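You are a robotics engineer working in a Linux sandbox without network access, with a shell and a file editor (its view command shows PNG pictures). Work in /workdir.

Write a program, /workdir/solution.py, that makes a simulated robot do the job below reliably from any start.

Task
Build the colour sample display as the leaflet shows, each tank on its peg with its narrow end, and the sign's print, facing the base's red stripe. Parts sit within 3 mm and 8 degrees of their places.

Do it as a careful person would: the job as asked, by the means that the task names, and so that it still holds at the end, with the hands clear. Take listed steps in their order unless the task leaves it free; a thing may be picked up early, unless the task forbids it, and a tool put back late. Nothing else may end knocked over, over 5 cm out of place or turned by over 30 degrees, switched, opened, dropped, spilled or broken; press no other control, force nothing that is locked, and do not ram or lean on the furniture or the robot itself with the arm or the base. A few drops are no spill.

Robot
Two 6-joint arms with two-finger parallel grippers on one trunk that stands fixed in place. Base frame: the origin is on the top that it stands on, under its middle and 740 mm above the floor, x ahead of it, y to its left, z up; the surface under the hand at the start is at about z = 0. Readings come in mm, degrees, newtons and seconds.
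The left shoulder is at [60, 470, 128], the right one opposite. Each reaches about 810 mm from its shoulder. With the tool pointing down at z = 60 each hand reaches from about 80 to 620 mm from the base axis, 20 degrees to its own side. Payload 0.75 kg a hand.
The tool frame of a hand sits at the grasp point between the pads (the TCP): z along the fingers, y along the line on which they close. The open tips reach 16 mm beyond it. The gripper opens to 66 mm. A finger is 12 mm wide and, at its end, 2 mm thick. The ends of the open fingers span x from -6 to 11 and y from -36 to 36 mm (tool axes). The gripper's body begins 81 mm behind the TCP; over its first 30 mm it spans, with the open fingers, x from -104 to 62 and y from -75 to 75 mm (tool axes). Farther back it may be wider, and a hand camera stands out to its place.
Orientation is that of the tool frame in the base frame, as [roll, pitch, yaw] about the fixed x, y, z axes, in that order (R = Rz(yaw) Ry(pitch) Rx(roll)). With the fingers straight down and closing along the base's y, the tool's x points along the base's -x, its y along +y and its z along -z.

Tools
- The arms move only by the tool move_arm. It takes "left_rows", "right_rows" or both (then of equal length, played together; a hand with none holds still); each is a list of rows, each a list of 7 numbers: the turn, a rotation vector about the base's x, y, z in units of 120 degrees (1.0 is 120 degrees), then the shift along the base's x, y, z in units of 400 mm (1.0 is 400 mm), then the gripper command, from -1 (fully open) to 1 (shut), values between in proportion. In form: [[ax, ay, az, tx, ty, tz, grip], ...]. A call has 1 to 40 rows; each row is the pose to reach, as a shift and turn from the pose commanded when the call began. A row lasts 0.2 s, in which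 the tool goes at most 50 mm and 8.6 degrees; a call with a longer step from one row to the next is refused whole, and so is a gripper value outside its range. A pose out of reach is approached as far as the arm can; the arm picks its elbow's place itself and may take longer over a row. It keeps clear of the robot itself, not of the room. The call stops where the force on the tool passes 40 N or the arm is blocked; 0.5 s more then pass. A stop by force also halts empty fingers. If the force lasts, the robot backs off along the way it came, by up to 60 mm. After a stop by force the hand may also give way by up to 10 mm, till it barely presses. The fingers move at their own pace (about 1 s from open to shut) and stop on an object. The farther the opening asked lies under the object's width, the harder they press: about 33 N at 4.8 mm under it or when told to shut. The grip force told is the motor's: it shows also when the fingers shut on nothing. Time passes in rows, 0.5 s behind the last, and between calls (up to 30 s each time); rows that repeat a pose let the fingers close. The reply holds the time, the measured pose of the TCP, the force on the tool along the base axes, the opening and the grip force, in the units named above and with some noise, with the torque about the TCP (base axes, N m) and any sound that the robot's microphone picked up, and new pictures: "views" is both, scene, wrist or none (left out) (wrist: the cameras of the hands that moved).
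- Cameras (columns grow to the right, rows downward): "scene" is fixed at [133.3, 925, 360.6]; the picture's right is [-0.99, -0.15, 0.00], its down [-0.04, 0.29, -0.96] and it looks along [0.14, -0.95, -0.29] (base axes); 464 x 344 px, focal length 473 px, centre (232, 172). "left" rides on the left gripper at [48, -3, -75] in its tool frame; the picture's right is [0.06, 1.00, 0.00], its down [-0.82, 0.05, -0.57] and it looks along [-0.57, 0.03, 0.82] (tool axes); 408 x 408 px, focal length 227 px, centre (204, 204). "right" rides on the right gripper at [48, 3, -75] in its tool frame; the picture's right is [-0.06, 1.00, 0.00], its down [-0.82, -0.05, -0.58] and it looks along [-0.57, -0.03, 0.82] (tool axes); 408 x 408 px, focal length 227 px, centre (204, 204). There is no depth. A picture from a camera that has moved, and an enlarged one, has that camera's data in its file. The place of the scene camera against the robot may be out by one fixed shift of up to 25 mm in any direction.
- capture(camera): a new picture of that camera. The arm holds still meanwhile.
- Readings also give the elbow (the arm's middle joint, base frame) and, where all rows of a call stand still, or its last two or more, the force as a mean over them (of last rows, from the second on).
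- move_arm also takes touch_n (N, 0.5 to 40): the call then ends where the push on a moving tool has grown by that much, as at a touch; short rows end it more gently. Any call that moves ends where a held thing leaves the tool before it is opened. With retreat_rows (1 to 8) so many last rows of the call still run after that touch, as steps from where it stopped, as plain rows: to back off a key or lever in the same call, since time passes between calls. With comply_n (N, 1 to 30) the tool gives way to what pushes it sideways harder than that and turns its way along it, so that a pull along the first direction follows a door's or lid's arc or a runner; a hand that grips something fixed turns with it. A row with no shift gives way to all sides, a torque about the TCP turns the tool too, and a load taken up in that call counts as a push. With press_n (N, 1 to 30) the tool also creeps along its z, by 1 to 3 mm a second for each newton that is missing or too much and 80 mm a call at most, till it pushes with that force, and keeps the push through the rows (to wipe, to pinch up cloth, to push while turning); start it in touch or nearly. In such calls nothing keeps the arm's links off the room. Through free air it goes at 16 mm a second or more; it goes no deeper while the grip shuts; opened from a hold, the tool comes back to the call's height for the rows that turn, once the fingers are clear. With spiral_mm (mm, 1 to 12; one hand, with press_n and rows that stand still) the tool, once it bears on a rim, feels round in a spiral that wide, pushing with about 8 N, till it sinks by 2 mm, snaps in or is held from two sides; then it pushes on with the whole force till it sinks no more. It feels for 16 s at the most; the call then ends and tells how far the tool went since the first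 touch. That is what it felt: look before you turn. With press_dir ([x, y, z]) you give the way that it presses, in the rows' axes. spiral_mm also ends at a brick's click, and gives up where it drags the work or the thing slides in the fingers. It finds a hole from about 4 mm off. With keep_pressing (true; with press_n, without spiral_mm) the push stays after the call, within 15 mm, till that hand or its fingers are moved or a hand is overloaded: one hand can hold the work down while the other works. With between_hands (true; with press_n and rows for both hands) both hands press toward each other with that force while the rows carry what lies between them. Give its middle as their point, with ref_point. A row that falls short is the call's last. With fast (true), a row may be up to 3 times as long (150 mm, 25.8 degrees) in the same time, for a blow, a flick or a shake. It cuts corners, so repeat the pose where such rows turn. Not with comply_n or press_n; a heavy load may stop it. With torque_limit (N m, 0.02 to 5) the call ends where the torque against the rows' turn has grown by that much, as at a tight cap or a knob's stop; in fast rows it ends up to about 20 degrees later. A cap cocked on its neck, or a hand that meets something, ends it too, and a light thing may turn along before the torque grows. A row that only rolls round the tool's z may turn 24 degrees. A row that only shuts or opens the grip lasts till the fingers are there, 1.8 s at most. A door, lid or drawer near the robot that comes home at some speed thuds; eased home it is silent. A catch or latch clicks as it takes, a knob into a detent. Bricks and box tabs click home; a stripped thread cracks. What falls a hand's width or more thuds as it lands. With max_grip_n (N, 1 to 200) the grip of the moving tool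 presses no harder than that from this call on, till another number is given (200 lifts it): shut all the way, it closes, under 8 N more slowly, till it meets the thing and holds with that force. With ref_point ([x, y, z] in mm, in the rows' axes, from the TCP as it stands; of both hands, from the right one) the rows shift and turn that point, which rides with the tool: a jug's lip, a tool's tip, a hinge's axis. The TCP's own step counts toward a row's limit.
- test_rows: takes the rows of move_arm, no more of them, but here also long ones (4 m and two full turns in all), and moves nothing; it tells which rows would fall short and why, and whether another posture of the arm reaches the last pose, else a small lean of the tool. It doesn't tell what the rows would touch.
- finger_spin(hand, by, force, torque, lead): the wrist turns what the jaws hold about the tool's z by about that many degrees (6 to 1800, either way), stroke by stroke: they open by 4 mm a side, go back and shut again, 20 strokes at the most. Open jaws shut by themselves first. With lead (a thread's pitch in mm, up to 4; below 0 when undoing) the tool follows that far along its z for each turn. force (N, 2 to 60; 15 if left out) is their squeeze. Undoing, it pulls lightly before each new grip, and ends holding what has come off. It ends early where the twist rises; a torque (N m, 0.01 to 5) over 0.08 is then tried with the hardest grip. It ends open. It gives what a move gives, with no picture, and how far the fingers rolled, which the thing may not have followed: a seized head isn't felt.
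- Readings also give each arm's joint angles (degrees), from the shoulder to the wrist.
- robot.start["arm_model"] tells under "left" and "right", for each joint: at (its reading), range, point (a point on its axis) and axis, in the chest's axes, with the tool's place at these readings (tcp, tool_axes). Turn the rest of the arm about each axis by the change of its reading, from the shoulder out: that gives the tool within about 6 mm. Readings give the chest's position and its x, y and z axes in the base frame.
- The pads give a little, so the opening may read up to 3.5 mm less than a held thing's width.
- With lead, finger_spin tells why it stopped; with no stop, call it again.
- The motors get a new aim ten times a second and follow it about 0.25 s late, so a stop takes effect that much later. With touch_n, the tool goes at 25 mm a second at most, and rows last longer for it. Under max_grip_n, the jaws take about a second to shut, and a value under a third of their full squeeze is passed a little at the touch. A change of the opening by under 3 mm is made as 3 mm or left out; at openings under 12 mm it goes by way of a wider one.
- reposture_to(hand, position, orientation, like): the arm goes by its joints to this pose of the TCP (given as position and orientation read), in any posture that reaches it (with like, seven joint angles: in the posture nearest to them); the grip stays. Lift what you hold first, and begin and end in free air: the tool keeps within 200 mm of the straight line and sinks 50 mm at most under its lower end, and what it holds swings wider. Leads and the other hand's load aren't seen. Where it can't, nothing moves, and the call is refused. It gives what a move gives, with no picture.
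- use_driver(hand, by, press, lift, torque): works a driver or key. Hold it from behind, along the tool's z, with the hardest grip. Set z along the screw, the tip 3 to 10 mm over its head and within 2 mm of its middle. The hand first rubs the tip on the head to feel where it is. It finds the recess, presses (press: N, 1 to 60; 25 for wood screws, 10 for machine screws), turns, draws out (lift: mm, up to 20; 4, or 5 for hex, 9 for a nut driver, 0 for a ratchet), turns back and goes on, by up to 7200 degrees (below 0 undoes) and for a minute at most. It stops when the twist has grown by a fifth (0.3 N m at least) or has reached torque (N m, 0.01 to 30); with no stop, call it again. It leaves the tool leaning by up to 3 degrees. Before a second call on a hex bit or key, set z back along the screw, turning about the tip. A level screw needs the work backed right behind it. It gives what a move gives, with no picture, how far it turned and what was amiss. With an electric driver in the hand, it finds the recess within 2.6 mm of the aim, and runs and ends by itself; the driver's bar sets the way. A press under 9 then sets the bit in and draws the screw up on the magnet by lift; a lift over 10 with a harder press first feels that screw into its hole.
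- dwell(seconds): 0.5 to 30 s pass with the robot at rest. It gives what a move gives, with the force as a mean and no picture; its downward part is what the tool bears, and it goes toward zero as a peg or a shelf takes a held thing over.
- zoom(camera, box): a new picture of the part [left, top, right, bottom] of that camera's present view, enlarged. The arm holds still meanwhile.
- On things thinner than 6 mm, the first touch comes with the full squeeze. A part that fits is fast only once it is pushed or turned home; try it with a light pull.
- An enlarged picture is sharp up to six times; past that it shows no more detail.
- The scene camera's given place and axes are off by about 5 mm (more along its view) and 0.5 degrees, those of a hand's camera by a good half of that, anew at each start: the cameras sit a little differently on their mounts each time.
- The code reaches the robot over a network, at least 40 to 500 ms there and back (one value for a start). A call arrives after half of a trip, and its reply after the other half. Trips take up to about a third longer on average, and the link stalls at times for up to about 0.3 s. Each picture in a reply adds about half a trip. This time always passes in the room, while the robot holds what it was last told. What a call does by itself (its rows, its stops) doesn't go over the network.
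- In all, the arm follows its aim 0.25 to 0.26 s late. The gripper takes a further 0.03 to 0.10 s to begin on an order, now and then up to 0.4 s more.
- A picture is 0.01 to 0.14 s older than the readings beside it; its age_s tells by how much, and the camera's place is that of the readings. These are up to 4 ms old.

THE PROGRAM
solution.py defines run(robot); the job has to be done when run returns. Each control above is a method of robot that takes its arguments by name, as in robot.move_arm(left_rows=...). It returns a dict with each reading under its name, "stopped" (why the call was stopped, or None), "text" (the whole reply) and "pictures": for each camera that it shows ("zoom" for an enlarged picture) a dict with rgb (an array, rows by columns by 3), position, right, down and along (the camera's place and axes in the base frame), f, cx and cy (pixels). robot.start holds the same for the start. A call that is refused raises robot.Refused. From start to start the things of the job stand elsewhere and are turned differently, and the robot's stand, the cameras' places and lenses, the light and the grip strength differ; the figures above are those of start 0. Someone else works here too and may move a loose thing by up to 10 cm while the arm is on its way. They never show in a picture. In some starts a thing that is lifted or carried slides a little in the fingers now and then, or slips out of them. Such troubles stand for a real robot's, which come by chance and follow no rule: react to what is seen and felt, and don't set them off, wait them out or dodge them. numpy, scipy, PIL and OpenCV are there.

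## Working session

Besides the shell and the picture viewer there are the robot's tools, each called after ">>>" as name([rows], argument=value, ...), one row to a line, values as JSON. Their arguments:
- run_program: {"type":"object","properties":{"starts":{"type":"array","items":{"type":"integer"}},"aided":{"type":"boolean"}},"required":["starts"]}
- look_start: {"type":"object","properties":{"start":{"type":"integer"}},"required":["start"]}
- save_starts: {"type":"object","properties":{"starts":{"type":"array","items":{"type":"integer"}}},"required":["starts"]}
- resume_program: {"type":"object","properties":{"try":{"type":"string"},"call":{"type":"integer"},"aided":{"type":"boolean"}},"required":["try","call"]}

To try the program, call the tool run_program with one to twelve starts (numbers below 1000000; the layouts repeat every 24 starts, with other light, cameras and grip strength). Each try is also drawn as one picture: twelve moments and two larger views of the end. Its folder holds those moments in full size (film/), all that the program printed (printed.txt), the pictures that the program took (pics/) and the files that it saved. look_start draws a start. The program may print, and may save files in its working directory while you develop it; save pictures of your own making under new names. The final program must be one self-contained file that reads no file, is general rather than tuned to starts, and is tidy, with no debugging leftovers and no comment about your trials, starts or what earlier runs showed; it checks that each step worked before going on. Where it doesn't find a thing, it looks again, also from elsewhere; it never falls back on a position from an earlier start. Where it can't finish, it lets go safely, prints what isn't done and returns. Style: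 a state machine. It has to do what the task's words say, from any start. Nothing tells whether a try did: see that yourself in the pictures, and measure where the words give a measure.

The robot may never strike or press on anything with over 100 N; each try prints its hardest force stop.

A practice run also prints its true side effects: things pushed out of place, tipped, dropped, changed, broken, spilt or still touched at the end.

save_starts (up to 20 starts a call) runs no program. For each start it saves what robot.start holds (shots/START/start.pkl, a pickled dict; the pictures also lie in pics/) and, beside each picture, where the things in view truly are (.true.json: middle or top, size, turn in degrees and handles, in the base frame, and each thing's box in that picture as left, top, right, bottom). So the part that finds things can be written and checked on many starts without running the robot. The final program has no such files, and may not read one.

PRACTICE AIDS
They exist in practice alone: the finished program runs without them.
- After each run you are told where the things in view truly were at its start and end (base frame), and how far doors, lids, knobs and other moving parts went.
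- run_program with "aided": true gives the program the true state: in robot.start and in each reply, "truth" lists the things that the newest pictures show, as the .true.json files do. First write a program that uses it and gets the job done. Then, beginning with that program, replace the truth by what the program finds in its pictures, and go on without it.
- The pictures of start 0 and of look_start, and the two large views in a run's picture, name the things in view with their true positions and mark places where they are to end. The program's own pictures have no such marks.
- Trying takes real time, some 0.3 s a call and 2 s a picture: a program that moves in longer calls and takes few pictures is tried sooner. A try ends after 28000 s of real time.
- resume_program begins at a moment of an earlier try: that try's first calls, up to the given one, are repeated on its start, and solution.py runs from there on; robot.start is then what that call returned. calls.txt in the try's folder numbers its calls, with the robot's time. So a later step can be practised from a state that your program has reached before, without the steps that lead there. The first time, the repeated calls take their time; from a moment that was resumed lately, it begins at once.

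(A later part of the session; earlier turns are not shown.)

```bash
cd /workdir && wc -l src/*.py && cat src/i_plan.py
```

```text
   124 src/a_geom.py
   215 src/b_shapes.py
   282 src/c_fit.py
   324 src/d_arm.py
   185 src/e_find.py
   208 src/f_cell.py
    71 src/g_calibrate.py
   286 src/h_scout.py
   259 src/i_plan.py
   139 src/j_gauge.py
   177 src/k_hands.py
   169 src/l_builder.py
  2439 total


# ----------------------------------------------------------------------------------------------
# Planning: which hand holds a part how, and whether it has to change hands on the way to its place
# ----------------------------------------------------------------------------------------------
HOVER = 76.0
HANDOVER_COST, RELAY_COST = 7.0, 9.0
PANEL_BALANCE = np.array([0, 14, 33])
PANEL_PINCHES = np.vstack([grid([0], (-58, -28), [15]), grid([0], (8, 30), [40]), grid([0], (-2, 14, 32, 60), [51])])
Hold = collections.namedtuple('Hold', 'arm grasp width firm')
Plan = collections.namedtuple('Plan', 'cost hold goal taker rest', defaults=(None, None))
SIGHT_LINE = np.linspace((42, 0, -62, 0), (22, 0, -20, 0), 5)


class Holds:
    """Ways to hold a shape where it has this width: the tool's poses in its frame, the least awkward first.

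    Only firm holds will do for seating. The others serve to get the part into a better position.
    """

    def __init__(self, width, firm, poses, costs):
        order = np.argsort(costs)[:np.isfinite(costs).sum()]
        self.width, self.firm, self.poses, self.costs = width, firm, np.array(poses)[order], np.array(costs)[order]

    def rated(self, extra):
        return Holds(self.width, self.firm, self.poses, self.costs + extra)

    def hold(self, arm, k=0):
        return Hold(arm, self.poses[k], self.width, self.firm)


def present_hold(arm):
    return arm.hold._replace(grasp=arm.grasp)


def only(hold):
    return Holds(hold.width, hold.firm, [hold.grasp], [0])


def opening_for(width):
    return min(width + 15, MAX_OPENING)


def off_the_table(tools, width):
    """The tool poses, raised a little where the finger tips would be under the table's top."""
    tips = apply(tools, np.vstack(fingers_at(opening_for(width), FINGER[:4])))
    return shifted(tools, np.multiply.outer(np.clip(-0.7 - tips[..., 2].min(-1), 0, 3.5), Z))


def clear_of(part, tools, width):
    """At which of the tool poses, given in the part's frame, the open hand is off the part."""
    return gaps(placed(tools, hand_spheres(opening_for(width))), [(part.shape, np.eye(4))]) > 11


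def way_in(tools):
    """From where the hand comes to take a part: above, but in the plane of its pads and with the part in view."""
    angle = np.minimum(np.arctan2(-tools[..., 2, 0], -tools[..., 2, 2]), 25 * RAD)[..., None]
    return -tools[..., :3, 0] * np.sin(angle) - tools[..., :3, 2] * np.cos(angle)


def pinches(shape, width, axes, points, leans, rolls=(0,), cost=0):
    """Holds at these points from above any of the axes, closing along their y, leaning about it and rolled off it.

    Leaning fingers take a shelf's thin edge with a corner only.
    """
    poses, costs, tips = [], [], np.vstack(fingers_at(opening_for(width), FINGER[:4]))
    balance = PANEL_BALANCE if shape is PANEL else shape.middle
    for frame, point, yaw, lean, roll in itertools.product(axes, np.array(points, float), (0, 180), leans, rolls):
        R = upright(yaw, lean, roll)
        dip = ((tips - PAD) @ R[2]).min() + TIP - PAD[2]
        poses.append(pose(point - frame @ (R @ PAD + dip * Z), frame @ R))
        askew = abs(lean) / 18 if shape is SHELF else ((lean + 8) / 35) ** 2
        along, _, above = (point - balance) @ frame / 40
        costs.append(cost + abs(roll) / 4 + askew + along ** 2 + max(above, 0))
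    free = gaps(placed(np.array(poses), HAND_SPHERES), [(shape, np.eye(4))]) > 5
    return Holds(width, cost == 0, poses, np.where(free, costs, np.inf))


class Fitting:
    """How a shape is put in: its holds (the first for that), how deep it goes, and the points that have to meet."""

    def __init__(self, holds, depth, keys, weights=(1, 1, 0.3), aside=0.0):
        self.holds, self.depth, self.keys = holds, depth, np.array(keys, float)
        self.weights, self.aside = weights, aside

    def approach(self, height):
        """The shift from the place at this height on the way in, in the base's axes."""
        return np.array([0, -self.aside * np.clip((height - self.depth - 4) / 10, 0, 1), height])


FITTINGS = {
    PANEL: Fitting([pinches(PANEL, 6, [rz(90)], PANEL_PINCHES, range(-75, 76, 15)),
                    pinches(PANEL, 6, [rz(90)], [(0, 61, 87)], range(-60, 61, 15), cost=1),
                    pinches(PANEL, 30, ry([-90, 90]) @ rz([-90, 90]), [(0, -64, 15)], range(-30, 31, 15), cost=1),
                    pinches(PANEL, 24, ry([-90, 90]), [(0, 61, 84)], range(-30, 31, 15), cost=2)],
                   13, [(0, -41, -13), (0, 39, -13)]),
    SHELF: Fitting([pinches(SHELF, 56, [np.eye(3)], grid(range(-75, 76, 25), [0], [-4.5]), range(-45, 46, 15)),
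                    pinches(SHELF, 56, [rx(180)], grid(range(-75, 76, 25), [0], [-1]), range(-45, 46, 15), cost=1)],
                   8, [(-114, 0, -6), (114, 0, -6)], aside=7),
    SIGN: Fitting([pinches(SIGN, 3, [np.eye(3)], grid((-100, -70, -35, 0, 35, 70, 100), [0], [44]),
                           range(-60, 61, 15))], 28, [(-114, 0, 0), (114, 0, 0)], (1, 0.6, 0.4)),
    TANK: Fitting([pinches(TANK, 29.5, [rz(90)], [(0, 8, 7)], range(-50, 51, 10)),
                   pinches(TANK, 29.5, [rz(90)], [(0, 8, 7)], range(-45, 46, 15), (-22, -12, 12, 22), cost=1),
                   pinches(TANK, 52, ry([0, 90, -90, 180]), [(0, 0, 7)], range(-49, 50, 7), (-10, 0, 10), cost=4)],
                  8.4, [(0, -8, 0), (0, 8, 0)])}


def pairings(part, gives, takes):
    """The cost of each of the first holds against each hold by which the other hand may take the part over."""
    if not len(gives.poses) or not len(takes.poses):
        return np.zeros((0, len(takes.poses)))
    ways = np.concatenate([takes.poses @ pose(-back * Z) for back in (0, HOVER / 2)])
    spheres = placed(ways, hand_spheres(opening_for(takes.width)))
    room = np.array([gaps(spheres, hand_bodies(grasp, opening_for(gives.width))).reshape(2, -1).min(0)
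                     for grasp in gives.poses[:40]])
    clear = [clear_of(part, holds.poses @ pose(-HOVER * Z), holds.width) for holds in (gives, takes)]
    costs = gives.costs[:40, None] + takes.costs + 30 / np.maximum(room, 9) - 1
    return np.where((room > 9) & np.outer(clear[0][:40], clear[1]), costs, np.inf)


class Planner:
    """A plan's goal is where the part goes with its hold: its place, a meeting with the taker, or a relay spot.

    At a relay spot the part is let go, and is expected to come to its rest.
    """

    def __init__(self, cell, scout):
        self.cell, self.scout = cell, scout
        self.failed = []

    def usable(self, arm, part, T, holds, taking=False, spare=1.0):
        """The holds with which the arm can leave the part at T, or take it, with the cost of doing so added."""
        if not len(holds.poses):
            return holds
        tools, obstacles = off_the_table(T @ holds.poses, holds.width), self.cell.obstacles(part)
        ups = way_in(tools) if taking else np.tile(Z, (len(tools), 1))
        outward = 5 * unit((T[:3, 3] - arm.shoulder) * (1, 1, 0))
        room = np.min([arm.room(shifted(tools, outward + shift)) for shift in (0, HOVER * ups, HOVER * Z)], 0)
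        costs = np.full(len(tools), np.inf)
        clear = clear_of(part, inv(T) @ shifted(tools, HOVER * ups), holds.width)
        near = np.flatnonzero((room > 0.8 * spare - 0.5) & (tools[:, 2, 2] < -0.4) & clear)
        if len(near):
            stages = np.concatenate([shifted(tools[near], height * ups[near]) for height in (5, 22, 46, HOVER)])
            qs, opening = arm.joints_for(stages), opening_for(holds.width)
            spheres = arm.spheres(qs, opening)
            gap = np.min([gaps(spheres, obstacles), 3 * heights(spheres), heights(spheres[:, :len(HAND_SPHERES)]) - 11,
                          arm.own_gaps(qs, opening)], 0).reshape(4, -1).min(0)
            sight = gaps(placed(tools[near], SIGHT_LINE), obstacles)
            awkward = 12 / np.maximum(room[near], 0.3) + 14 / np.maximum(gap, 0.5) + np.maximum(14 - sight, 0) / 3
            costs[near] = np.where(gap > 2 * spare - 1.5, awkward, np.inf)
        for other, hold in self.failed:
            if other is part and hold.arm is arm:
                costs += 3 * (abs(difference(holds.poses, hold.grasp)).max(1) < 12)
        return holds.rated(costs)

    def suits(self, part, T, hold):
        """Whether the part, if held, can be left at T by this hold, or else be taken there."""
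        return len(self.usable(hold.arm, part, T, only(hold), part.holder is None, 0).poses) > 0

    def plan(self, part):
        """The cheapest plan that gets the part to its place, or None."""
        cell, families = self.cell, FITTINGS[part.shape].holds
        places = [cell.base.T @ part.place @ turn for turn in (np.eye(4), HALF_TURN)[:1 + (part.shape is SHELF)]]
        if part.holder is None:
            sources = [(arm, self.usable(arm, part, part.T, holds, True)) for arm in cell.arms for holds in families]
        else:
            sources = [(part.holder, only(present_hold(part.holder)))]
        sources = sorted(((arm, holds) for arm, holds in sources if len(holds.poses)), key=lambda one: one[1].costs[0])
        plans = []
        for (arm, holds), place in itertools.product(sources, places):
            both = self.usable(arm, part, place, holds.rated(0 if holds.firm else np.inf))
            if len(both.poses):
                plans.append(Plan(both.costs[0], both.hold(arm), place))
        ends = [(arm, self.usable(arm, part, place, families[0])) for arm in cell.arms for place in places]
        for ways, extra, fit in ((self.handovers, HANDOVER_COST, part.shape is not TANK),
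                                 (self.relays, RELAY_COST, part.shape in (TANK, SHELF)),
                                 (self.detours, 3 * HANDOVER_COST, part.shape is not TANK)):
            for source, end in itertools.product(sources, ends):
                least = source[1].costs[0] + end[1].costs.min(initial=np.inf) + extra
                if fit and least < min((plan.cost for plan in plans), default=np.inf) - 1:
                    plans += [plan._replace(cost=plan.cost + extra) for plan in ways(part, *source, *end)]
        if not plans and part.shape in (TANK, SHELF):
            plans = self.rightings(part, sources)
        return min(plans, key=lambda plan: plan.cost, default=None)

    def handovers(self, part, giver, gives, taker, takes):
        if giver is taker:
            return []
        costs = pairings(part, gives, takes)
        for i, j in zip(*np.unravel_index(np.argsort(costs, axis=None)[:12], costs.shape)):
            give, take = gives.hold(giver, i), takes.hold(taker, j)
            meeting = self.meeting(part, give, take) if np.isfinite(costs[i, j]) else None
            if meeting is not None:
                return [Plan(costs[i, j], give, meeting, take)]
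        return []

    def detours(self, part, giver, gives, taker, takes):
        """A hand-over to the other arm, from which the giver can take the part back by a better hold."""
        between = FITTINGS[part.shape].holds[0]
        if giver is not taker:
            return []
        onward = pairings(part, takes, between).min(0, initial=np.inf) - between.costs
        return self.handovers(part, giver, gives, giver.other, between.rated(onward))

    def meeting(self, part, give, take):
        """A pose of the part in free air at which both arms have it by their holds, or None."""
        cell, size = self.cell, 8000
        R = Rotation.from_quat(cell.rng.standard_normal((size, 4))).as_matrix()
        poses = pose(cell.rng.uniform((180, -220, 130), (480, 220, 360), (size, 3)) - R @ part.shape.middle, R)
        stages = ((give, 0), (take, 0), (give, HOVER), (take, HOVER))
        for hold, back in stages:
            poses = poses[hold.arm.room(poses @ hold.grasp @ pose(-back * Z)) > 10]
        poses = poses[np.argsort(sum((poses @ hold.grasp)[:, 2, 2] for hold in (give, take)) + poses[:, 2, 3] / 500)]
        obstacles = cell.obstacles(part)
        for T in poses[:40]:
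            qs = [hold.arm.joints_for(T @ hold.grasp @ pose(-back * Z)) for hold, back in stages]
            spheres = [hold.arm.spheres(q[None], opening_for(hold.width), apply(inv(hold.grasp), part.shape.skin))
                       for (hold, _), q in zip(stages, qs)]
            if (all(gaps(some, obstacles)[0] > MARGIN and heights(some)[0] > FLOOR_MARGIN for some in spheres[:2])
                    and all(gaps(hold.arm.spheres(q[None], MAX_OPENING), obstacles)[0] > MARGIN
                            for (hold, _), q in zip(stages[2:], qs[2:]))
                    and all(gaps(spheres[k], stages[1 - k][0].arm.bodies(qs[1 - k])[3:])[0] > MARGIN for k in (0, 1))):
                return T
        return None

    def spots(self, part, arms):
        """Poses at which the part can lie on the bare table, the handiest for these arms first."""
        cell, size, kind = self.cell, 1500, KINDS[part.shape]
        places = cell.rng.uniform((60, -500, 0), (640, 400, 0), (size, 3)) - part.shape.corners[:, 2].min() * Z
        reach = np.max([np.linalg.norm(places - arm.shoulder, axis=1) for arm in arms], 0)
        poses = pose(places, rz(cell.rng.uniform(-180, 180, size)))
        poses = poses[np.argsort(np.maximum(reach, 520) + cell.rng.uniform(0, 40, size))]
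        poses = poses[self.scout.bare(apply(poses, np.vstack([kind.inside, kind.around]))).all(1)][:200]
        return poses[gaps(placed(poses, np.pad(part.shape.skin, ((0, 0), (0, 1)))), cell.obstacles(part)) > 18]

    def relays(self, part, first, puts, second, takes):
        plans = []
        for T in self.spots(part, (first, second))[:50]:
            put = self.usable(first, part, T, puts)
            take = self.usable(second, part, T, takes, True) if len(put.poses) else put
            if len(take.poses):
                plans.append(Plan(put.costs[0] + take.costs[0] - 4, put.hold(first), T, rest=T))
                if len(plans) == 12:
                    break
        return plans

    def rightings(self, part, sources):
        """Plans that set the part down in the open as nearly upright as one hold allows. A tank rolls on by itself."""
        plans, spots = [], {arm: self.spots(part, [arm])[:20] for arm, _ in sources}
        for roll in range(0, 100 if part.shape is TANK else 1, 10):
            extra = roll / 10 + 8 * (roll > 45)
            if extra + 8 > min((plan.cost for plan in plans), default=np.inf):
                break
            for (arm, holds), tipped in itertools.product(sources, lying(part.shape, ry(roll), ry(-roll))):
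                for rest in spots[arm]:
                    T = pose(rest[:3, 3] * (1, 1, 0), level(rest)) @ tipped
                    put = self.usable(arm, part, T, holds)
                    plans += [Plan(cost + extra, put.hold(arm), T, rest=rest) for cost in put.costs[:1]]
        return plans
```

```bash
cd /workdir && cat src/l_builder.py
```

```text
# ----------------------------------------------------------------------------------------------
# The job, as a state machine: each state is a method that returns the next one
# ----------------------------------------------------------------------------------------------
SURVEY_VIEWS, SIGHTINGS, MAX_SETBACKS = 6, 8, 12


class Builder:
    def __init__(self, robot):
        self.cell = Cell(robot)
        self.scout = Scout(self.cell)
        self.planner = Planner(self.cell, self.scout)
        self.hands = Hands(self.cell, self.scout, self.planner)
        self.part = self.plan = None
        self.setbacks, self.abandoned = collections.Counter(), {}

    def run(self):
        state = self.survey
        while state is not None:
            try:
                state = state()
            except Setback as setback:
                state = self.recover(setback)

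    # Getting ready
    def survey(self):
        for arm in self.cell.arms:
            self.scout.survey(arm, SURVEY_VIEWS)
        return self.calibrate

    def calibrate(self):
        cell, scout = self.cell, self.scout
        calibration = scout.first_sighting()
        if calibration is None or not all(scout.calibrate(arm, calibration, SIGHTINGS) for arm in cell.arms[::-1]):
            raise Setback('the base was not seen well enough')
        cell.base.T = calibration.base()
        for view in scout.views:
            view.follow_calibration()
        return self.take_stock

    def take_stock(self):
        cell, scout = self.cell, self.scout
        scout.measure_walls()
        cell.leaflet.T = scout.identify(cell.leaflet, scout.views)
        self.find_rack()
        for part in cell.shelves + sorted(cell.tanks, key=lambda tank: tank.colour in SHADES):
            part.T = scout.identify(part, scout.views)
        return self.choose_part

    def find_rack(self):
        if not self.scout.find_rack():
            raise Setback('the rack was not found')
        return self.find_part

    # One part after the other, in the leaflet's order
    def choose_part(self):
        cell = self.cell
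        frame_stands = not any(part in self.abandoned for part in cell.panels + cell.shelves)
        self.plan = None
        self.part = next((part for part in cell.parts if not part.seated and part not in self.abandoned), None)
        return self.find_part if self.part is not None and frame_stands else self.finish

    def find_part(self):
        part, cell = self.part, self.cell
        if part in cell.racked and self.setbacks[part] < 4:
            if part.T is None or not self.scout.inspect(part)[0]:
                raise RackMoved('it is not in the rack')
        elif not self.scout.find(part):
            self.setbacks[part] += MAX_SETBACKS // 3
            raise Setback('it was not found')
        found, place = part.T, cell.base.T @ part.place
        if norm(found[:3, 3] - place[:3, 3]) < 5:
            if self.hands.gauge.confirm(part, [self.scout.looked_last]):
                return self.choose_part
            part.T = found
        return self.make_plan

    def find_display(self):
        cell, stood = self.cell, self.cell.base.T
        found = self.scout.find(cell.base)
        cell.move_display(pose(cell.base.T[:3, 3] * (1, 1, 0) + BASE_TOP * Z, rz(yaw_of(cell.base.T))) if found else stood)
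        return self.find_part if self.part.holder is None else self.make_plan

    def make_plan(self):
        self.plan = self.planner.plan(self.part)
        if self.plan is None:
            self.setbacks[self.part] += 1
            raise Setback('there is no way to take it to its place')
        if self.part.holder is None:
            return self.pick
        return self.hand_over if self.plan.taker else self.seat if self.plan.rest is None else self.relay

    def pick(self):
        self.hands.pick(self.part, self.plan.hold)
        return self.make_plan

    def hand_over(self):
        self.hands.hand_over(self.part, self.plan.goal, self.plan.taker)
        return self.make_plan

    def relay(self):
        self.hands.set_down(self.part, self.plan.goal)
        self.part.T = self.plan.rest
        self.setbacks[self.part] += 1
        if self.setbacks[self.part] > MAX_SETBACKS:
            raise Setback('it does not come to lie so that it can be fitted')
        return self.find_part

    def seat(self):
        self.hands.seat(self.part, self.plan.goal)
        return self.choose_part

    # When a step fails
    def recover(self, setback):
        """Frees the hands from their close work, and picks the state in which to go on."""
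        part = self.part
        self.setbacks[part] += 1
        self.scout.wary = True
        if self.plan is not None:
            self.planner.failed.append((part, self.plan.hold))
            self.plan = None
        for arm in self.cell.arms:
            try:
                if arm.part is not None and not arm.grips(arm.hold.width):
                    self.hands.let_go(arm)
                    if part.holder is None:
                        part.near, part.T = part.T, self.cell.landing(part)
                elif arm.part is None and arm.grip == 1:
                    arm.set_opening(opening_for(arm.opening + 5))
                self.hands.withdraw(arm)
            except Setback:
                self.setbacks[part] += 1
        if self.setbacks[part] > MAX_SETBACKS:
            self.abandoned[part] = str(setback)
            return self.finish if part is None else self.put_aside
        if part is None:
            return self.survey if self.cell.base.T is None else self.take_stock
        if isinstance(setback, DisplayMoved):
            return self.find_display
        if isinstance(setback, RackMoved):
            return self.find_rack
        if isinstance(setback, BadHold) and part.holder is not None and part.shape in (TANK, SHELF):
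            return self.put_aside
        return self.find_part if part.holder is None else self.make_plan

    def put_aside(self):
        """Puts a part that can't be placed as it is held back where it came from, or on the table."""
        part, arm = self.part, self.part.holder
        if arm is not None and self.setbacks[part] < MAX_SETBACKS + 4:
            spots = [part.source, *self.planner.spots(part, [arm])[:60]]
            spot = next((spot for spot in spots if self.planner.suits(part, spot, present_hold(arm))), None)
            if spot is not None:
                self.hands.set_down(part, spot)
        return self.choose_part if part.holder is None else self.finish if part in self.abandoned else self.make_plan

    def finish(self):
        for arm in self.cell.arms:
            try:
                self.cell.travel(arm, PARKED)
            except Setback as setback:
                print(f'The {arm.name} arm was not parked: {setback}.')
        for part in self.cell.parts:
            if not part.seated:
                print(f'Not done: {part.name}, {self.abandoned.get(part, "as an earlier step is not done")}.')


def run(robot):
    Builder(robot).run()
```

```bash
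cd /workdir && cat src/k_hands.py
```

```text
# ----------------------------------------------------------------------------------------------
# Handling: picking a part up, passing it on, and seating it. A step that doesn't work raises a Setback.
# ----------------------------------------------------------------------------------------------
PAD_KEYS = PAD + np.outer((-12, 12), X)
SKEW_IN_FINGERS = {PANEL: (0.6, 0.5), SIGN: (0.5, 0.5), SHELF: (2.5, 0.5), TANK: (2, 3)}
SEATING_TRIES = 7


def squared(hold, grasp):
    """The grasp as flat pads allow it: the hold's own, slid and turned in their plane only."""
    slide = pose(-PAD) @ inv(hold.grasp) @ grasp @ pose(PAD)
    turn = ry(np.degrees(np.arctan2(slide[0, 2], slide[2, 2])))
    return hold.grasp @ pose(PAD + slide[:3, 3] * (1, 0, 1), turn) @ pose(-PAD)


def expect_slide(part, turn=0.0, shift=0.0):
    """Sets the held part square between the pads, and returns how it may have slid there, with some more play."""
    arm, (roll, yaw) = part.holder, SKEW_IN_FINGERS[part.shape]
    arm.grasp = squared(arm.hold, arm.grasp)
    return play(part.body[1], np.array([roll, 5, yaw]) + turn, np.array([3.5, 0.6, 3.5]) + shift, arm.tool @ pose(PAD))


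class Hands:
    def __init__(self, cell, scout, planner):
        self.cell, self.scout, self.planner, self.gauge = cell, scout, planner, Gauge(cell)

    def reach(self, arm, tool):
        """Travels to a pose from which close work begins, and to which the hand goes back after it."""
        if not self.cell.travel(arm, arm.joints_for(tool)):
            raise Setback('no free way')
        arm.way_out = tool

    def withdraw(self, arm):
        way_out, arm.way_out = arm.way_out, None
        if way_out is not None:
            arm.go(way_out, 0.5)

    def close_on(self, part, T, hold, tool, up):
        """Brings the open fingers in along -up to the tool pose and shuts them on the part at T."""
        arm = hold.arm
        arm.go(shifted(tool, 9 * up), 0.5)
        if arm.settle(tool, PAD_KEYS, up, 1.4) > 4.5:
            raise Setback('the fingers did not get round the part')
        arm.set_opening(0)
        if not arm.grips(hold.width):
            raise Setback('the fingers did not shut on the part')
        arm.part, arm.hold, arm.grasp, part.holder = part, hold, squared(hold, inv(T) @ arm.tool), arm

    def let_go(self, arm):
        arm.relax()
        part, arm.part = arm.part, None
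        if part.holder is arm:
            part.T, part.holder = part.body[1], None
        arm.set_opening(opening_for(arm.hold.width))

    def check_grip(self, arm):
        if not arm.grips(arm.hold.width):
            raise Setback('the part has left the fingers')

    def check_room(self, part, T, hold):
        if not self.planner.suits(part, T, hold):
            raise Setback('the part has shifted too far for this hold')

    def pick(self, part, hold):
        arm, fallen = hold.arm, self.scout.wary and part.shape is SHELF
        arm.set_opening(opening_for(hold.width))
        for _ in range(3):
            planned, tool = part.T, off_the_table(part.T @ hold.grasp, hold.width)
            self.reach(arm, shifted(tool, HOVER * way_in(tool)))
            view = self.cell.look(arm, round_about(part, 12))
            if not self.scout.recognise(part, view, [planned], lambda T: 0.6 * part.kind.spread(T), fallen):
                raise Setback('the part is not where it was')
            if norm(difference(part.T @ hold.grasp, planned @ hold.grasp)) < 10:
                break
            self.check_room(part, part.T, hold)
        tool = off_the_table(part.T @ hold.grasp, hold.width)
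        arm.way_out = shifted(tool, HOVER * way_in(tool))
        self.close_on(part, part.T, hold, tool, way_in(tool))
        part.source, arm.way_out = part.T, shifted(tool, HOVER * Z)
        arm.go(shifted(tool, 20 * Z), 0.3)
        self.withdraw(arm)
        self.check_grip(arm)

    def hand_over(self, part, meeting, take):
        giver, taker = part.holder, take.arm
        taker.set_opening(opening_for(take.width))
        self.reach(giver, meeting @ giver.grasp)
        giver.way_out = None
        self.reach(taker, part.body[1] @ take.grasp @ pose(-HOVER * Z))
        self.check_grip(giver)
        view, spread = self.cell.look(taker, round_about(part, 12)), expect_slide(part, 0.5, 1.5)
        fit = locate_widely([view], *part.body, spread)
        if fit.quality < 0.45:
            raise Setback('the part does not show in the other hand')
        giver.grasp, tool = inv(fit.T) @ giver.tool, fit.T @ take.grasp
        spheres = placed(tool[None], hand_spheres(opening_for(take.width)))
        if gaps(spheres, giver.bodies())[0] < 4 or taker.room(tool) < 1:
            raise Setback('the part has slid too far for this hold')
        taker.way_out = tool @ pose(-HOVER * Z)
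        self.close_on(part, fit.T, take, tool, -tool[:3, 2])
        taker.way_out, giver.way_out = None, giver.tool @ pose(-HOVER * Z)
        self.let_go(giver)
        self.withdraw(giver)
        self.check_grip(taker)

    def set_down(self, part, spot):
        arm = part.holder
        self.reach(arm, shifted(spot @ arm.grasp, HOVER * Z))
        self.check_grip(arm)
        view, spread = self.cell.look(arm, round_about(part, 10)), expect_slide(part)
        fit = locate_widely([view], *part.body, spread)
        if fit.quality > 0.5:
            arm.grasp = squared(arm.hold, inv(fit.T) @ arm.tool)
        self.check_room(part, spot, present_hold(arm))
        tool = off_the_table(spot @ arm.grasp, arm.hold.width)
        arm.go(shifted(tool, 10 * Z), 0.4)
        arm.press(shifted(tool, -2 * Z), PAD_KEYS)
        self.let_go(arm)
        part.T = spot
        self.withdraw(arm)

    def seat(self, part, place):
        """Puts the part in, gauging it against the display on the way, and lets go once it is home."""
        def tool_at(height, aside=0):
            return shifted(seen.place @ arm.grasp, cell.base.T[:3, :3] @ (fitting.approach(height) + aside))

        def gauged():
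            self.check_grip(arm)
            views, spread = self.gauge.look(part, arms), expect_slide(part)
            gauging = self.gauge.gauge(part, cell.base.T @ spot, views, spread)
            if gauging.fit.quality < 0.45 or gauging.fit.found < 15:
                raise BadHold('the part does not show in the hand')
            arm.grasp = inv(gauging.T) @ arm.tool
            return gauging

        def post_observer():
            stages = [arm.joints_for(shifted(place @ arm.grasp, height * Z)) for height in (HOVER, 0)]
            if len(arms) == 1 and self.gauge.post_observer(arm.other, part, place, stages):
                arms.append(arm.other)

        cell, arm, fitting = self.cell, part.holder, FITTINGS[part.shape]
        arms, spot, depth = [arm], inv(cell.base.T) @ place, fitting.depth
        self.reach(arm, shifted(place @ arm.grasp, cell.base.T[:3, :3] @ fitting.approach(HOVER)))
        if part.shape is not TANK:
            post_observer()
        seen = gauged()
        for attempt in range(SEATING_TRIES):
            self.check_room(part, place, present_hold(arm))
            arm.way_out = tool_at(HOVER)
            arm.go(tool_at(depth + 14), 0.5)
            if attempt == 1:
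                post_observer()
            seen, aside = gauged(), (attempt > 1) * cell.rng.normal(0, 0.9, 3) * (part.shape is not SIGN, 1, 0)
            keys = apply(inv(arm.grasp), fitting.keys)
            arm.settle(tool_at(depth + 2.5, aside), keys, Z, 0.9)
            arm.press(tool_at(0 if depth < 15 else depth - 8, aside), keys)
            seen = gauged()
            for _ in range(4):
                if seen.home() or seen.height > depth - 3.5 or seen.aside > 8:
                    break
                keys = apply(inv(arm.grasp), fitting.keys)
                if part.shape is SIGN and seen.height < 8:
                    arm.settle(tool_at(0.8), keys, Z, 0.6)
                else:
                    arm.press(tool_at(6 * (part.shape is SIGN)), keys)
                seen = gauged()
            if seen.home():
                break
            arm.go(shifted(arm.tool, (depth + 2 - min(seen.lowest, depth - 3)) * Z), 0.3)
        else:
            raise BadHold('the part does not go in')
        self.let_go(arm)
        self.withdraw(arm)
        if not self.gauge.confirm(part, arms):
            raise Setback('the part is not home')
```

```bash
cd /workdir && cat src/a_geom.py src/b_shapes.py
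```

```text
"""Builds the colour sample display with two soft arms and their hand cameras.

The arms first calibrate themselves on the base. Every part is then found by its colour, measured by fitting its
outline, picked, measured again against its seat, crept into place and checked. Builder holds the state machine.
"""
import collections
import copy
import itertools

import cv2
import numpy as np
from scipy.linalg import block_diag, eigh
from scipy.optimize import least_squares
from scipy.spatial import ConvexHull
from scipy.spatial.transform import Rotation

cv2.setNumThreads(1)

# ----------------------------------------------------------------------------------------------
# Rigid motions. A pose is a 4x4 matrix, lengths are in mm, angles in degrees.
# ----------------------------------------------------------------------------------------------
X, Y, Z = np.eye(3)
RAD = np.pi / 180


def turn_about(axis, angle):
    angle = np.asarray(angle) * RAD
    i, j = (axis + 1) % 3, (axis + 2) % 3
    R = np.zeros(angle.shape + (3, 3))
    R[..., axis, axis] = 1
    R[..., i, i] = R[..., j, j] = np.cos(angle)
    R[..., j, i] = np.sin(angle)
    R[..., i, j] = -R[..., j, i]
    return R


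def rx(angle):
    return turn_about(0, angle)


def ry(angle):
    return turn_about(1, angle)


def rz(angle):
    return turn_about(2, angle)


def pose(p=(0, 0, 0), R=np.eye(3)):
    T = np.zeros(np.broadcast_shapes(np.shape(p)[:-1], R.shape[:-2]) + (4, 4))
    T[..., :3, :3], T[..., :3, 3], T[..., 3, 3] = R, p, 1
    return T


def inv(T):
    return np.linalg.inv(T)


def apply(T, points):
    shift = T[:3, 3] if T.ndim == 2 else T[:, None, :3, 3]
    return np.asarray(points, float) @ np.swapaxes(T[..., :3, :3], -1, -2) + shift


def nudge(T, x):
    """T turned by x[:3] about its own origin and shifted by x[3:], both in the outer axes."""
    return pose(T[..., :3, 3] + x[..., 3:], Rotation.from_rotvec(x[..., :3], degrees=True).as_matrix() @ T[..., :3, :3])


def motion(x, origin):
    """The motion that turns by x[:3] about origin and shifts by x[3:]."""
    return nudge(pose(origin), x) @ pose(-origin)


def difference(A, B):
    """The x for which nudge(B, x) is A."""
    turn = Rotation.from_matrix(A[..., :3, :3] @ np.swapaxes(B[..., :3, :3], -1, -2)).as_rotvec(degrees=True)
    return np.concatenate([turn, A[..., :3, 3] - B[..., :3, 3]], -1)


def shifted(T, shift):
    return pose(shift) @ T


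def norm(v):
    return float(np.linalg.norm(v))


def unit(v):
    return v / (np.linalg.norm(v, axis=-1, keepdims=True) + 1e-12)


def yaw_of(T):
    return np.degrees(np.arctan2(T[1, 0] - T[0, 1], T[0, 0] + T[1, 1]))


def tilt_of(T):
    return np.degrees(np.arccos(np.clip(T[2, 2], -1, 1)))


def level(T):
    """The upright axes that keep the heading of T's x or y, whichever lies flatter."""
    x, y = T[:3, 0], T[:3, 1]
    return rz(np.degrees(np.arctan2(x[1], x[0]) if abs(x[2]) < abs(y[2]) else np.arctan2(-y[0], y[1])))


def play(T, turn, shift, frame=None):
    """Spread of the pose T: rows of turns and shifts about the axes and origin of frame (else the outer axes)."""
    frame = pose(T[:3, 3]) if frame is None else frame
    axes = frame[:3, :3].T
    turns = axes * np.broadcast_to(turn, 3)[:, None]
    shifts = axes * np.broadcast_to(shift, 3)[:, None]
    return np.block([[turns, np.cross(turns * RAD, T[:3, 3] - frame[:3, 3])], [np.zeros((3, 3)), shifts]])


def grid(*axes):
    return np.array(list(itertools.product(*axes)), float)


def upright(yaw, lean=0.0, roll=0.0):
    """Tool axes with the fingers down and the camera looking towards yaw; lean tips the fingers that way."""
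    return rz(yaw) @ ry(-lean) @ rx(roll) @ np.diag([-1.0, 1, -1])


HALF_TURN = pose(R=rz(180))


# ----------------------------------------------------------------------------------------------
# The shapes of the things. All parts stand square to the base when built: the stripe is at -y.
# ----------------------------------------------------------------------------------------------
def ring(corners):
    corners = np.asarray(corners, float)
    return list(zip(corners, np.roll(corners, -1, 0)))


def rectangle(x, y, z, half_x, half_y):
    return np.array([(x + i * half_x, y + j * half_y, z) for i, j in ((-1, -1), (1, -1), (1, 1), (-1, 1))], float)


def rounded(z, half_x, half_y, radius):
    """The straight pieces of a rectangle with rounded corners."""
    return ([((radius - half_x, s * half_y, z), (half_x - radius, s * half_y, z)) for s in (-1, 1)]
            + [((s * half_x, radius - half_y, z), (s * half_x, half_y - radius, z)) for s in (-1, 1)])


def prism(near, far):
    return ring(near) + ring(far) + list(zip(near, far))


def stud(x, y, z, half_y, height):
    """Edges and corners of a tab or peg with a chamfered end."""
    foot, neck = rectangle(x, y, z, 3, half_y), rectangle(x, y, z + height - 2 * np.sign(height), 3, half_y)
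    end = rectangle(x, y, z + height, 1.6, half_y - 1.4)
    return ring(end) + ring(neck) + list(zip(foot, neck)), np.vstack([foot, neck, end])


class Shape:
    """Straight edges to look for, and convex solids (given by their corners) that hide and block."""

    def __init__(self, edges, solids):
        self.edges, self.solids = np.array(edges, float).reshape(-1, 2, 3), solids
        self.corners = np.vstack(solids)
        self.box = grid(*zip(self.corners.min(0), self.corners.max(0)))
        self.middle = self.box.mean(0)
        hulls = [ConvexHull(solid) for solid in solids]
        faces = [np.unique(hull.equations.round(4), axis=0) for hull in hulls]
        self.planes = np.array([face[np.arange(max(map(len, faces))) % len(face)] for face in faces])
        skin = np.vstack([np.linspace(a, b, int(norm(b - a) / 9) + 2) for hull in hulls
                          for triangle in hull.points[hull.simplices] for a, b in ring(triangle)])
        skin = np.vstack([self.corners, skin])
        self.skin = skin[np.unique(np.floor(skin / 6), axis=0, return_index=True)[1]]
        runs = self.edges[:, 1] - self.edges[:, 0]
        pieces = np.clip(np.linalg.norm(runs, axis=1) * 3, 6, 500).astype(int)
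        self.owner = np.repeat(np.arange(len(runs)), pieces)
        self.first = np.cumsum(pieces) - pieces
        share = (np.arange(pieces.sum()) - self.first[self.owner] + 0.5) / pieces[self.owner]
        self.points = self.edges[self.owner, 0] + share[:, None] * runs[self.owner]
        self.steps = (runs / pieces[:, None])[self.owner]

    def edge_points(self, view, T, spacing):
        """Points along the edges, about spacing pixels apart and off the corners, with their tangents."""
        lengths = np.linalg.norm(view.project(apply(T, self.points + self.steps / 2))
                                 - view.project(apply(T, self.points - self.steps / 2)), axis=1)
        lengths = np.clip(lengths, 1e-6, 50)
        run = np.cumsum(lengths)
        run -= (run - lengths)[self.first][self.owner]
        total = np.add.reduceat(lengths, self.first)[self.owner]
        centred = (run - total / 2) / spacing
        keep = np.floor(centred) > np.floor(centred - lengths / spacing)
        keep &= abs(run - lengths / 2 - total / 2) < total / 2 - 2.5
        return self.points[keep], unit(self.steps[keep])

    def distances(self, points):
        """No more than the distance of each point from the shape; negative inside."""
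        heights = points @ self.planes[:, :, :3].reshape(-1, 3).T + self.planes[:, :, 3].ravel()
        return heights.reshape((len(points),) + self.planes.shape[:2]).max(2).min(1)


class Tank(Shape):
    """A smooth egg with a flat bottom. Its edges are its silhouette, and the filler cap or the bottom and its socket."""

    def __init__(self):
        angle = (np.arange(64) + 0.5) * np.pi / 32
        c, s = np.cos(angle), np.sin(angle)
        wide = c > 0
        x = 14.75 * np.sign(s) * abs(s) ** np.where(wide, 0.8, 0.93)
        y = np.where(wide, 17.5, -34.5) * abs(c) ** np.where(wide, 0.8, 1.25)
        rings = [np.c_[0.96 * x, 0.977 * (8.5 + y), 0 * x]]
        for rise in (0, 0.25, 0.45, 0.65, 0.85, 1.05, 1.25, 1.42):
            k = np.cos(rise)
            rings.append(np.c_[x * k ** 0.64, 11.3 - 2.8 * k + y * k ** np.where(wide, 0.74, 0.63),
                               np.full(64, 6.65 + 19.6 * np.sin(rise))])
        self.surface = np.vstack(rings)
        self.top = [np.c_[4.15 * c, 9.8 + 4.15 * s, np.full(64, 27)][::2]]
        self.bottom = [rings[0], rectangle(0, 0, 0, 3.4, 8.4)]
        super().__init__([], [np.array(rings)[[0, 2, 5, 7]][:, [0, 7, 16, 25, 31, 38, 47, 56]].reshape(-1, 3)])

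    def edge_points(self, view, T, spacing):
        points, tangents = [], []
        facing = unit(view.eye - T[:3, 3]) @ T[:3, 2]
        for cloud in [self.surface] + (self.top if facing > 0.4 else self.bottom if facing < -0.25 else []):
            uv = np.clip(view.project(apply(T, cloud)), -2000, 2000)
            a = cv2.convexHull(uv.astype(np.float32), returnPoints=False)[:, 0]
            b = np.roll(a, -1)
            lengths = np.linalg.norm(uv[b] - uv[a], axis=1) + 1e-9
            ends = np.cumsum(lengths)
            marks = np.arange(0, ends[-1], spacing)
            i = np.searchsorted(ends, marks)
            points.append(cloud[b[i]] + ((ends[i] - marks) / lengths[i])[:, None] * (cloud[a[i]] - cloud[b[i]]))
            tangents.append(unit(cloud[b[i]] - cloud[a[i]]))
        return np.vstack(points), np.vstack(tangents)


class Group(Shape):
    """Several bodies, given as (shape, pose), taken as one."""

    def __init__(self, members):
        self.members = members
        super().__init__([], [apply(T, solid) for shape, T in members for solid in shape.solids])

    def edge_points(self, view, T, spacing):
        pieces = [(P, *shape.edge_points(view, T @ P, spacing)) for shape, P in self.members]
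        return (np.vstack([apply(P, points) for P, points, _ in pieces]),
                np.vstack([tangents @ P[:3, :3].T for P, _, tangents in pieces]))


def base_shape(open_slots):
    edges = rounded(0, 140, 88, 6) + rounded(-20, 140, 88, 6) + ring(rectangle(0, -78.6, 0.5, 128.7, 5.7))
    for x in open_slots:
        edges += ring(rectangle(x, 8, 0, 3.6, 40.6))
    return Shape(edges, [grid((-140, 140), (-88, 88), (-20, 0))])


def panel_shape():
    profile = np.array([(0, 39, 0), (0, 73, 0), (0, 73, 104), (0, 64, 104), (0, 63.1, 102.5), (0, 63.1, 76),
                        (0, 58.9, 76), (0, 58.9, 102.5), (0, 58, 104), (0, 49, 104), (0, 49, 68), (0, -13, 68),
                        (0, -13, 30), (0, -73, 30), (0, -73, 0), (0, -41, 0)])
    edges = [(a + x * X, b + x * X) for a, b in zip(profile, profile[1:]) for x in (-3, 3)]
    edges += [(corner - 3 * X, corner + 3 * X) for corner in profile]
    solids = [grid((-3, 3), ys, (0, top)) for ys, top in
              (((-73, 73), 30), ((-13, 73), 68), ((49, 73), 76), ((49, 58.9), 104), ((63.1, 73), 104))]
    for tab in ((-45, 30, 9, 8), (19, 68, 9, 8), (-1, 0, 40, -13)):
        more, solid = stud(0, *tab)
        edges, solids = edges + more, solids + [solid]
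    return Shape(edges, solids)


def shelf_shape():
    edges, solids = rounded(0, 127, 28, 3) + rounded(-6, 127, 28, 3), [grid((-127, 127), (-28, 28), (-6, 0))]
    for x in (-114, 114):
        edges += ring(rectangle(x, 0, 0, 3.6, 9.6))
    for x in PEGS:
        more, solid = stud(x, 0, 0, 8, 8.4)
        edges, solids = edges + more + ring(solid[:4]), solids + [solid]
    return Shape(edges, solids)


def sign_shape():
    bar = [(-105, -1.7, 29.6), (105, -1.7, 29.6), (105, -1.7, 34), (-105, -1.7, 34)]
    return Shape(prism(rectangle(0, 0, 0, 125, 1.5), rectangle(0, 0, 72, 125, 1.5)) + ring(bar),
                 [grid((-125, 125), (-1.5, 1.5), (0, 72))])


def leaflet_shape():
    sheet = np.array([(-210, 0, 3), (210, 0, 3), (210, 183, 264), (-210, 183, 264)])
    return Shape(ring(sheet), [np.vstack([sheet, sheet + (0, 3, -2), rectangle(0, 190, 0, 210, 3)])])


def solid_shape(*solids):
    return Shape([], list(solids))


# The leaflet's rows of tanks, from left to right for someone who faces the stripe.
UPPER_ROW, LOWER_ROW = ('blue', 'purple', 'black', 'white'), ('red', 'orange', 'yellow', 'green')
PEGS, SLOTS = (-81, -27, 27, 81), (-114, 114)
BASE, PANEL, SHELF, SIGN, TANK = base_shape(SLOTS), panel_shape(), shelf_shape(), sign_shape(), Tank()
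LEAFLET = leaflet_shape()
RACK = Shape(ring(rectangle(0, 0, 0, 62, 137)), [grid((-62, 62), (-137, 137), (-18, 0))])
BASE_TOP, RACK_TOP = 20.0, 18.0
IN_RACK = pose((0, 9, 0)), pose((-45, 9, 0)), pose((45, 0, -14), rz(90))

# The room: the corners of the table at their farthest, and what stands on it besides the job.
TABLE = np.array([(-60, -700), (800, 520)])
OCTAGON = np.array([(np.cos(angle), np.sin(angle), 0) for angle in (np.arange(8) + 0.5) * np.pi / 4])
FIXTURES = solid_shape(grid((-150, 55), (-55, 55), (0, 800)),
                       *(np.vstack([radius * OCTAGON + (60, y, z) for z in (0, top)])
                         for y in (-470, 470) for radius, top in ((112, 22), (66, 100))))

# The hand, in tool axes. A finger's y counts from its gripping face.
PAD, TIP = np.array([4.0, 0, 11]), 15.5
FINGER = np.array([(x, y, z) for z, xs, ys in ((TIP, (-1.5, 9.5), (0, 2)), (0, (-7.5, 12.5), (0, 8)),
                                               (-20, (-16, 17.5), (1.5, 18)), (-40, (-23, 25), (3, 26)),
                                               (-55, (-28, 30.5), (4, 28.5)), (-75, (-21, 21), (4, 28.5)))
                   for x in xs for y in ys])
HAND_BOXES = (((-20, 20), (-78, 78), (-107, -75)), ((20, 60), (-12, 12), (-92, -71)),
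              ((-118, -36), (-25, 25), (-145, -95)), ((-38, 32), (-32, 32), (-235, -107)))
FOREARM_BOX, UPPER_ARM_BOX = ((-35, 35), (-38, 38), (0, 300)), ((-30, 85), (-45, 45), (-128, 330))


def fingers_at(opening, corners=FINGER):
    return [(corners + opening / 2 * Y) * (1, side, 1) for side in (-1, 1)]


def packed(box):
    """Spheres (x, y, z, radius) that fill a box."""
    radius = 0.6 * min(high - low for low, high in box)
    axes = [np.linspace(low + 0.7 * radius, high - 0.7 * radius, int((high - low) / radius - 0.4) + 1)
            if high - low > 2 * radius else [(low + high) / 2] for low, high in box]
    return grid(*axes, [radius])


FINGER_SKIN = np.vstack([np.linspace(FINGER[k], FINGER[k + 4], 4, endpoint=False) for k in range(20)])
HAND_SPHERES = np.vstack([packed(box) for box in HAND_BOXES])
HAND_BODY = solid_shape(*(grid(*box) for box in HAND_BOXES))
ONE_FINGER = solid_shape(FINGER)
LINKS = [(solid_shape(grid(*box)), packed(box)) for box in (UPPER_ARM_BOX, FOREARM_BOX)]
ELBOW_SPHERES = LINKS[0][1][LINKS[0][1][:, 2] > 150]

# The robot keeps these spheres on a hand out of a drum (radius, top) round its arm's foot.
GUARD_SPHERES, GUARD_DRUM = np.array([(5, -31, 2, 21), (5, 31, 2, 21), (0, -37, -57, 44), (0, 37, -57, 44)]), (103, 81)
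```

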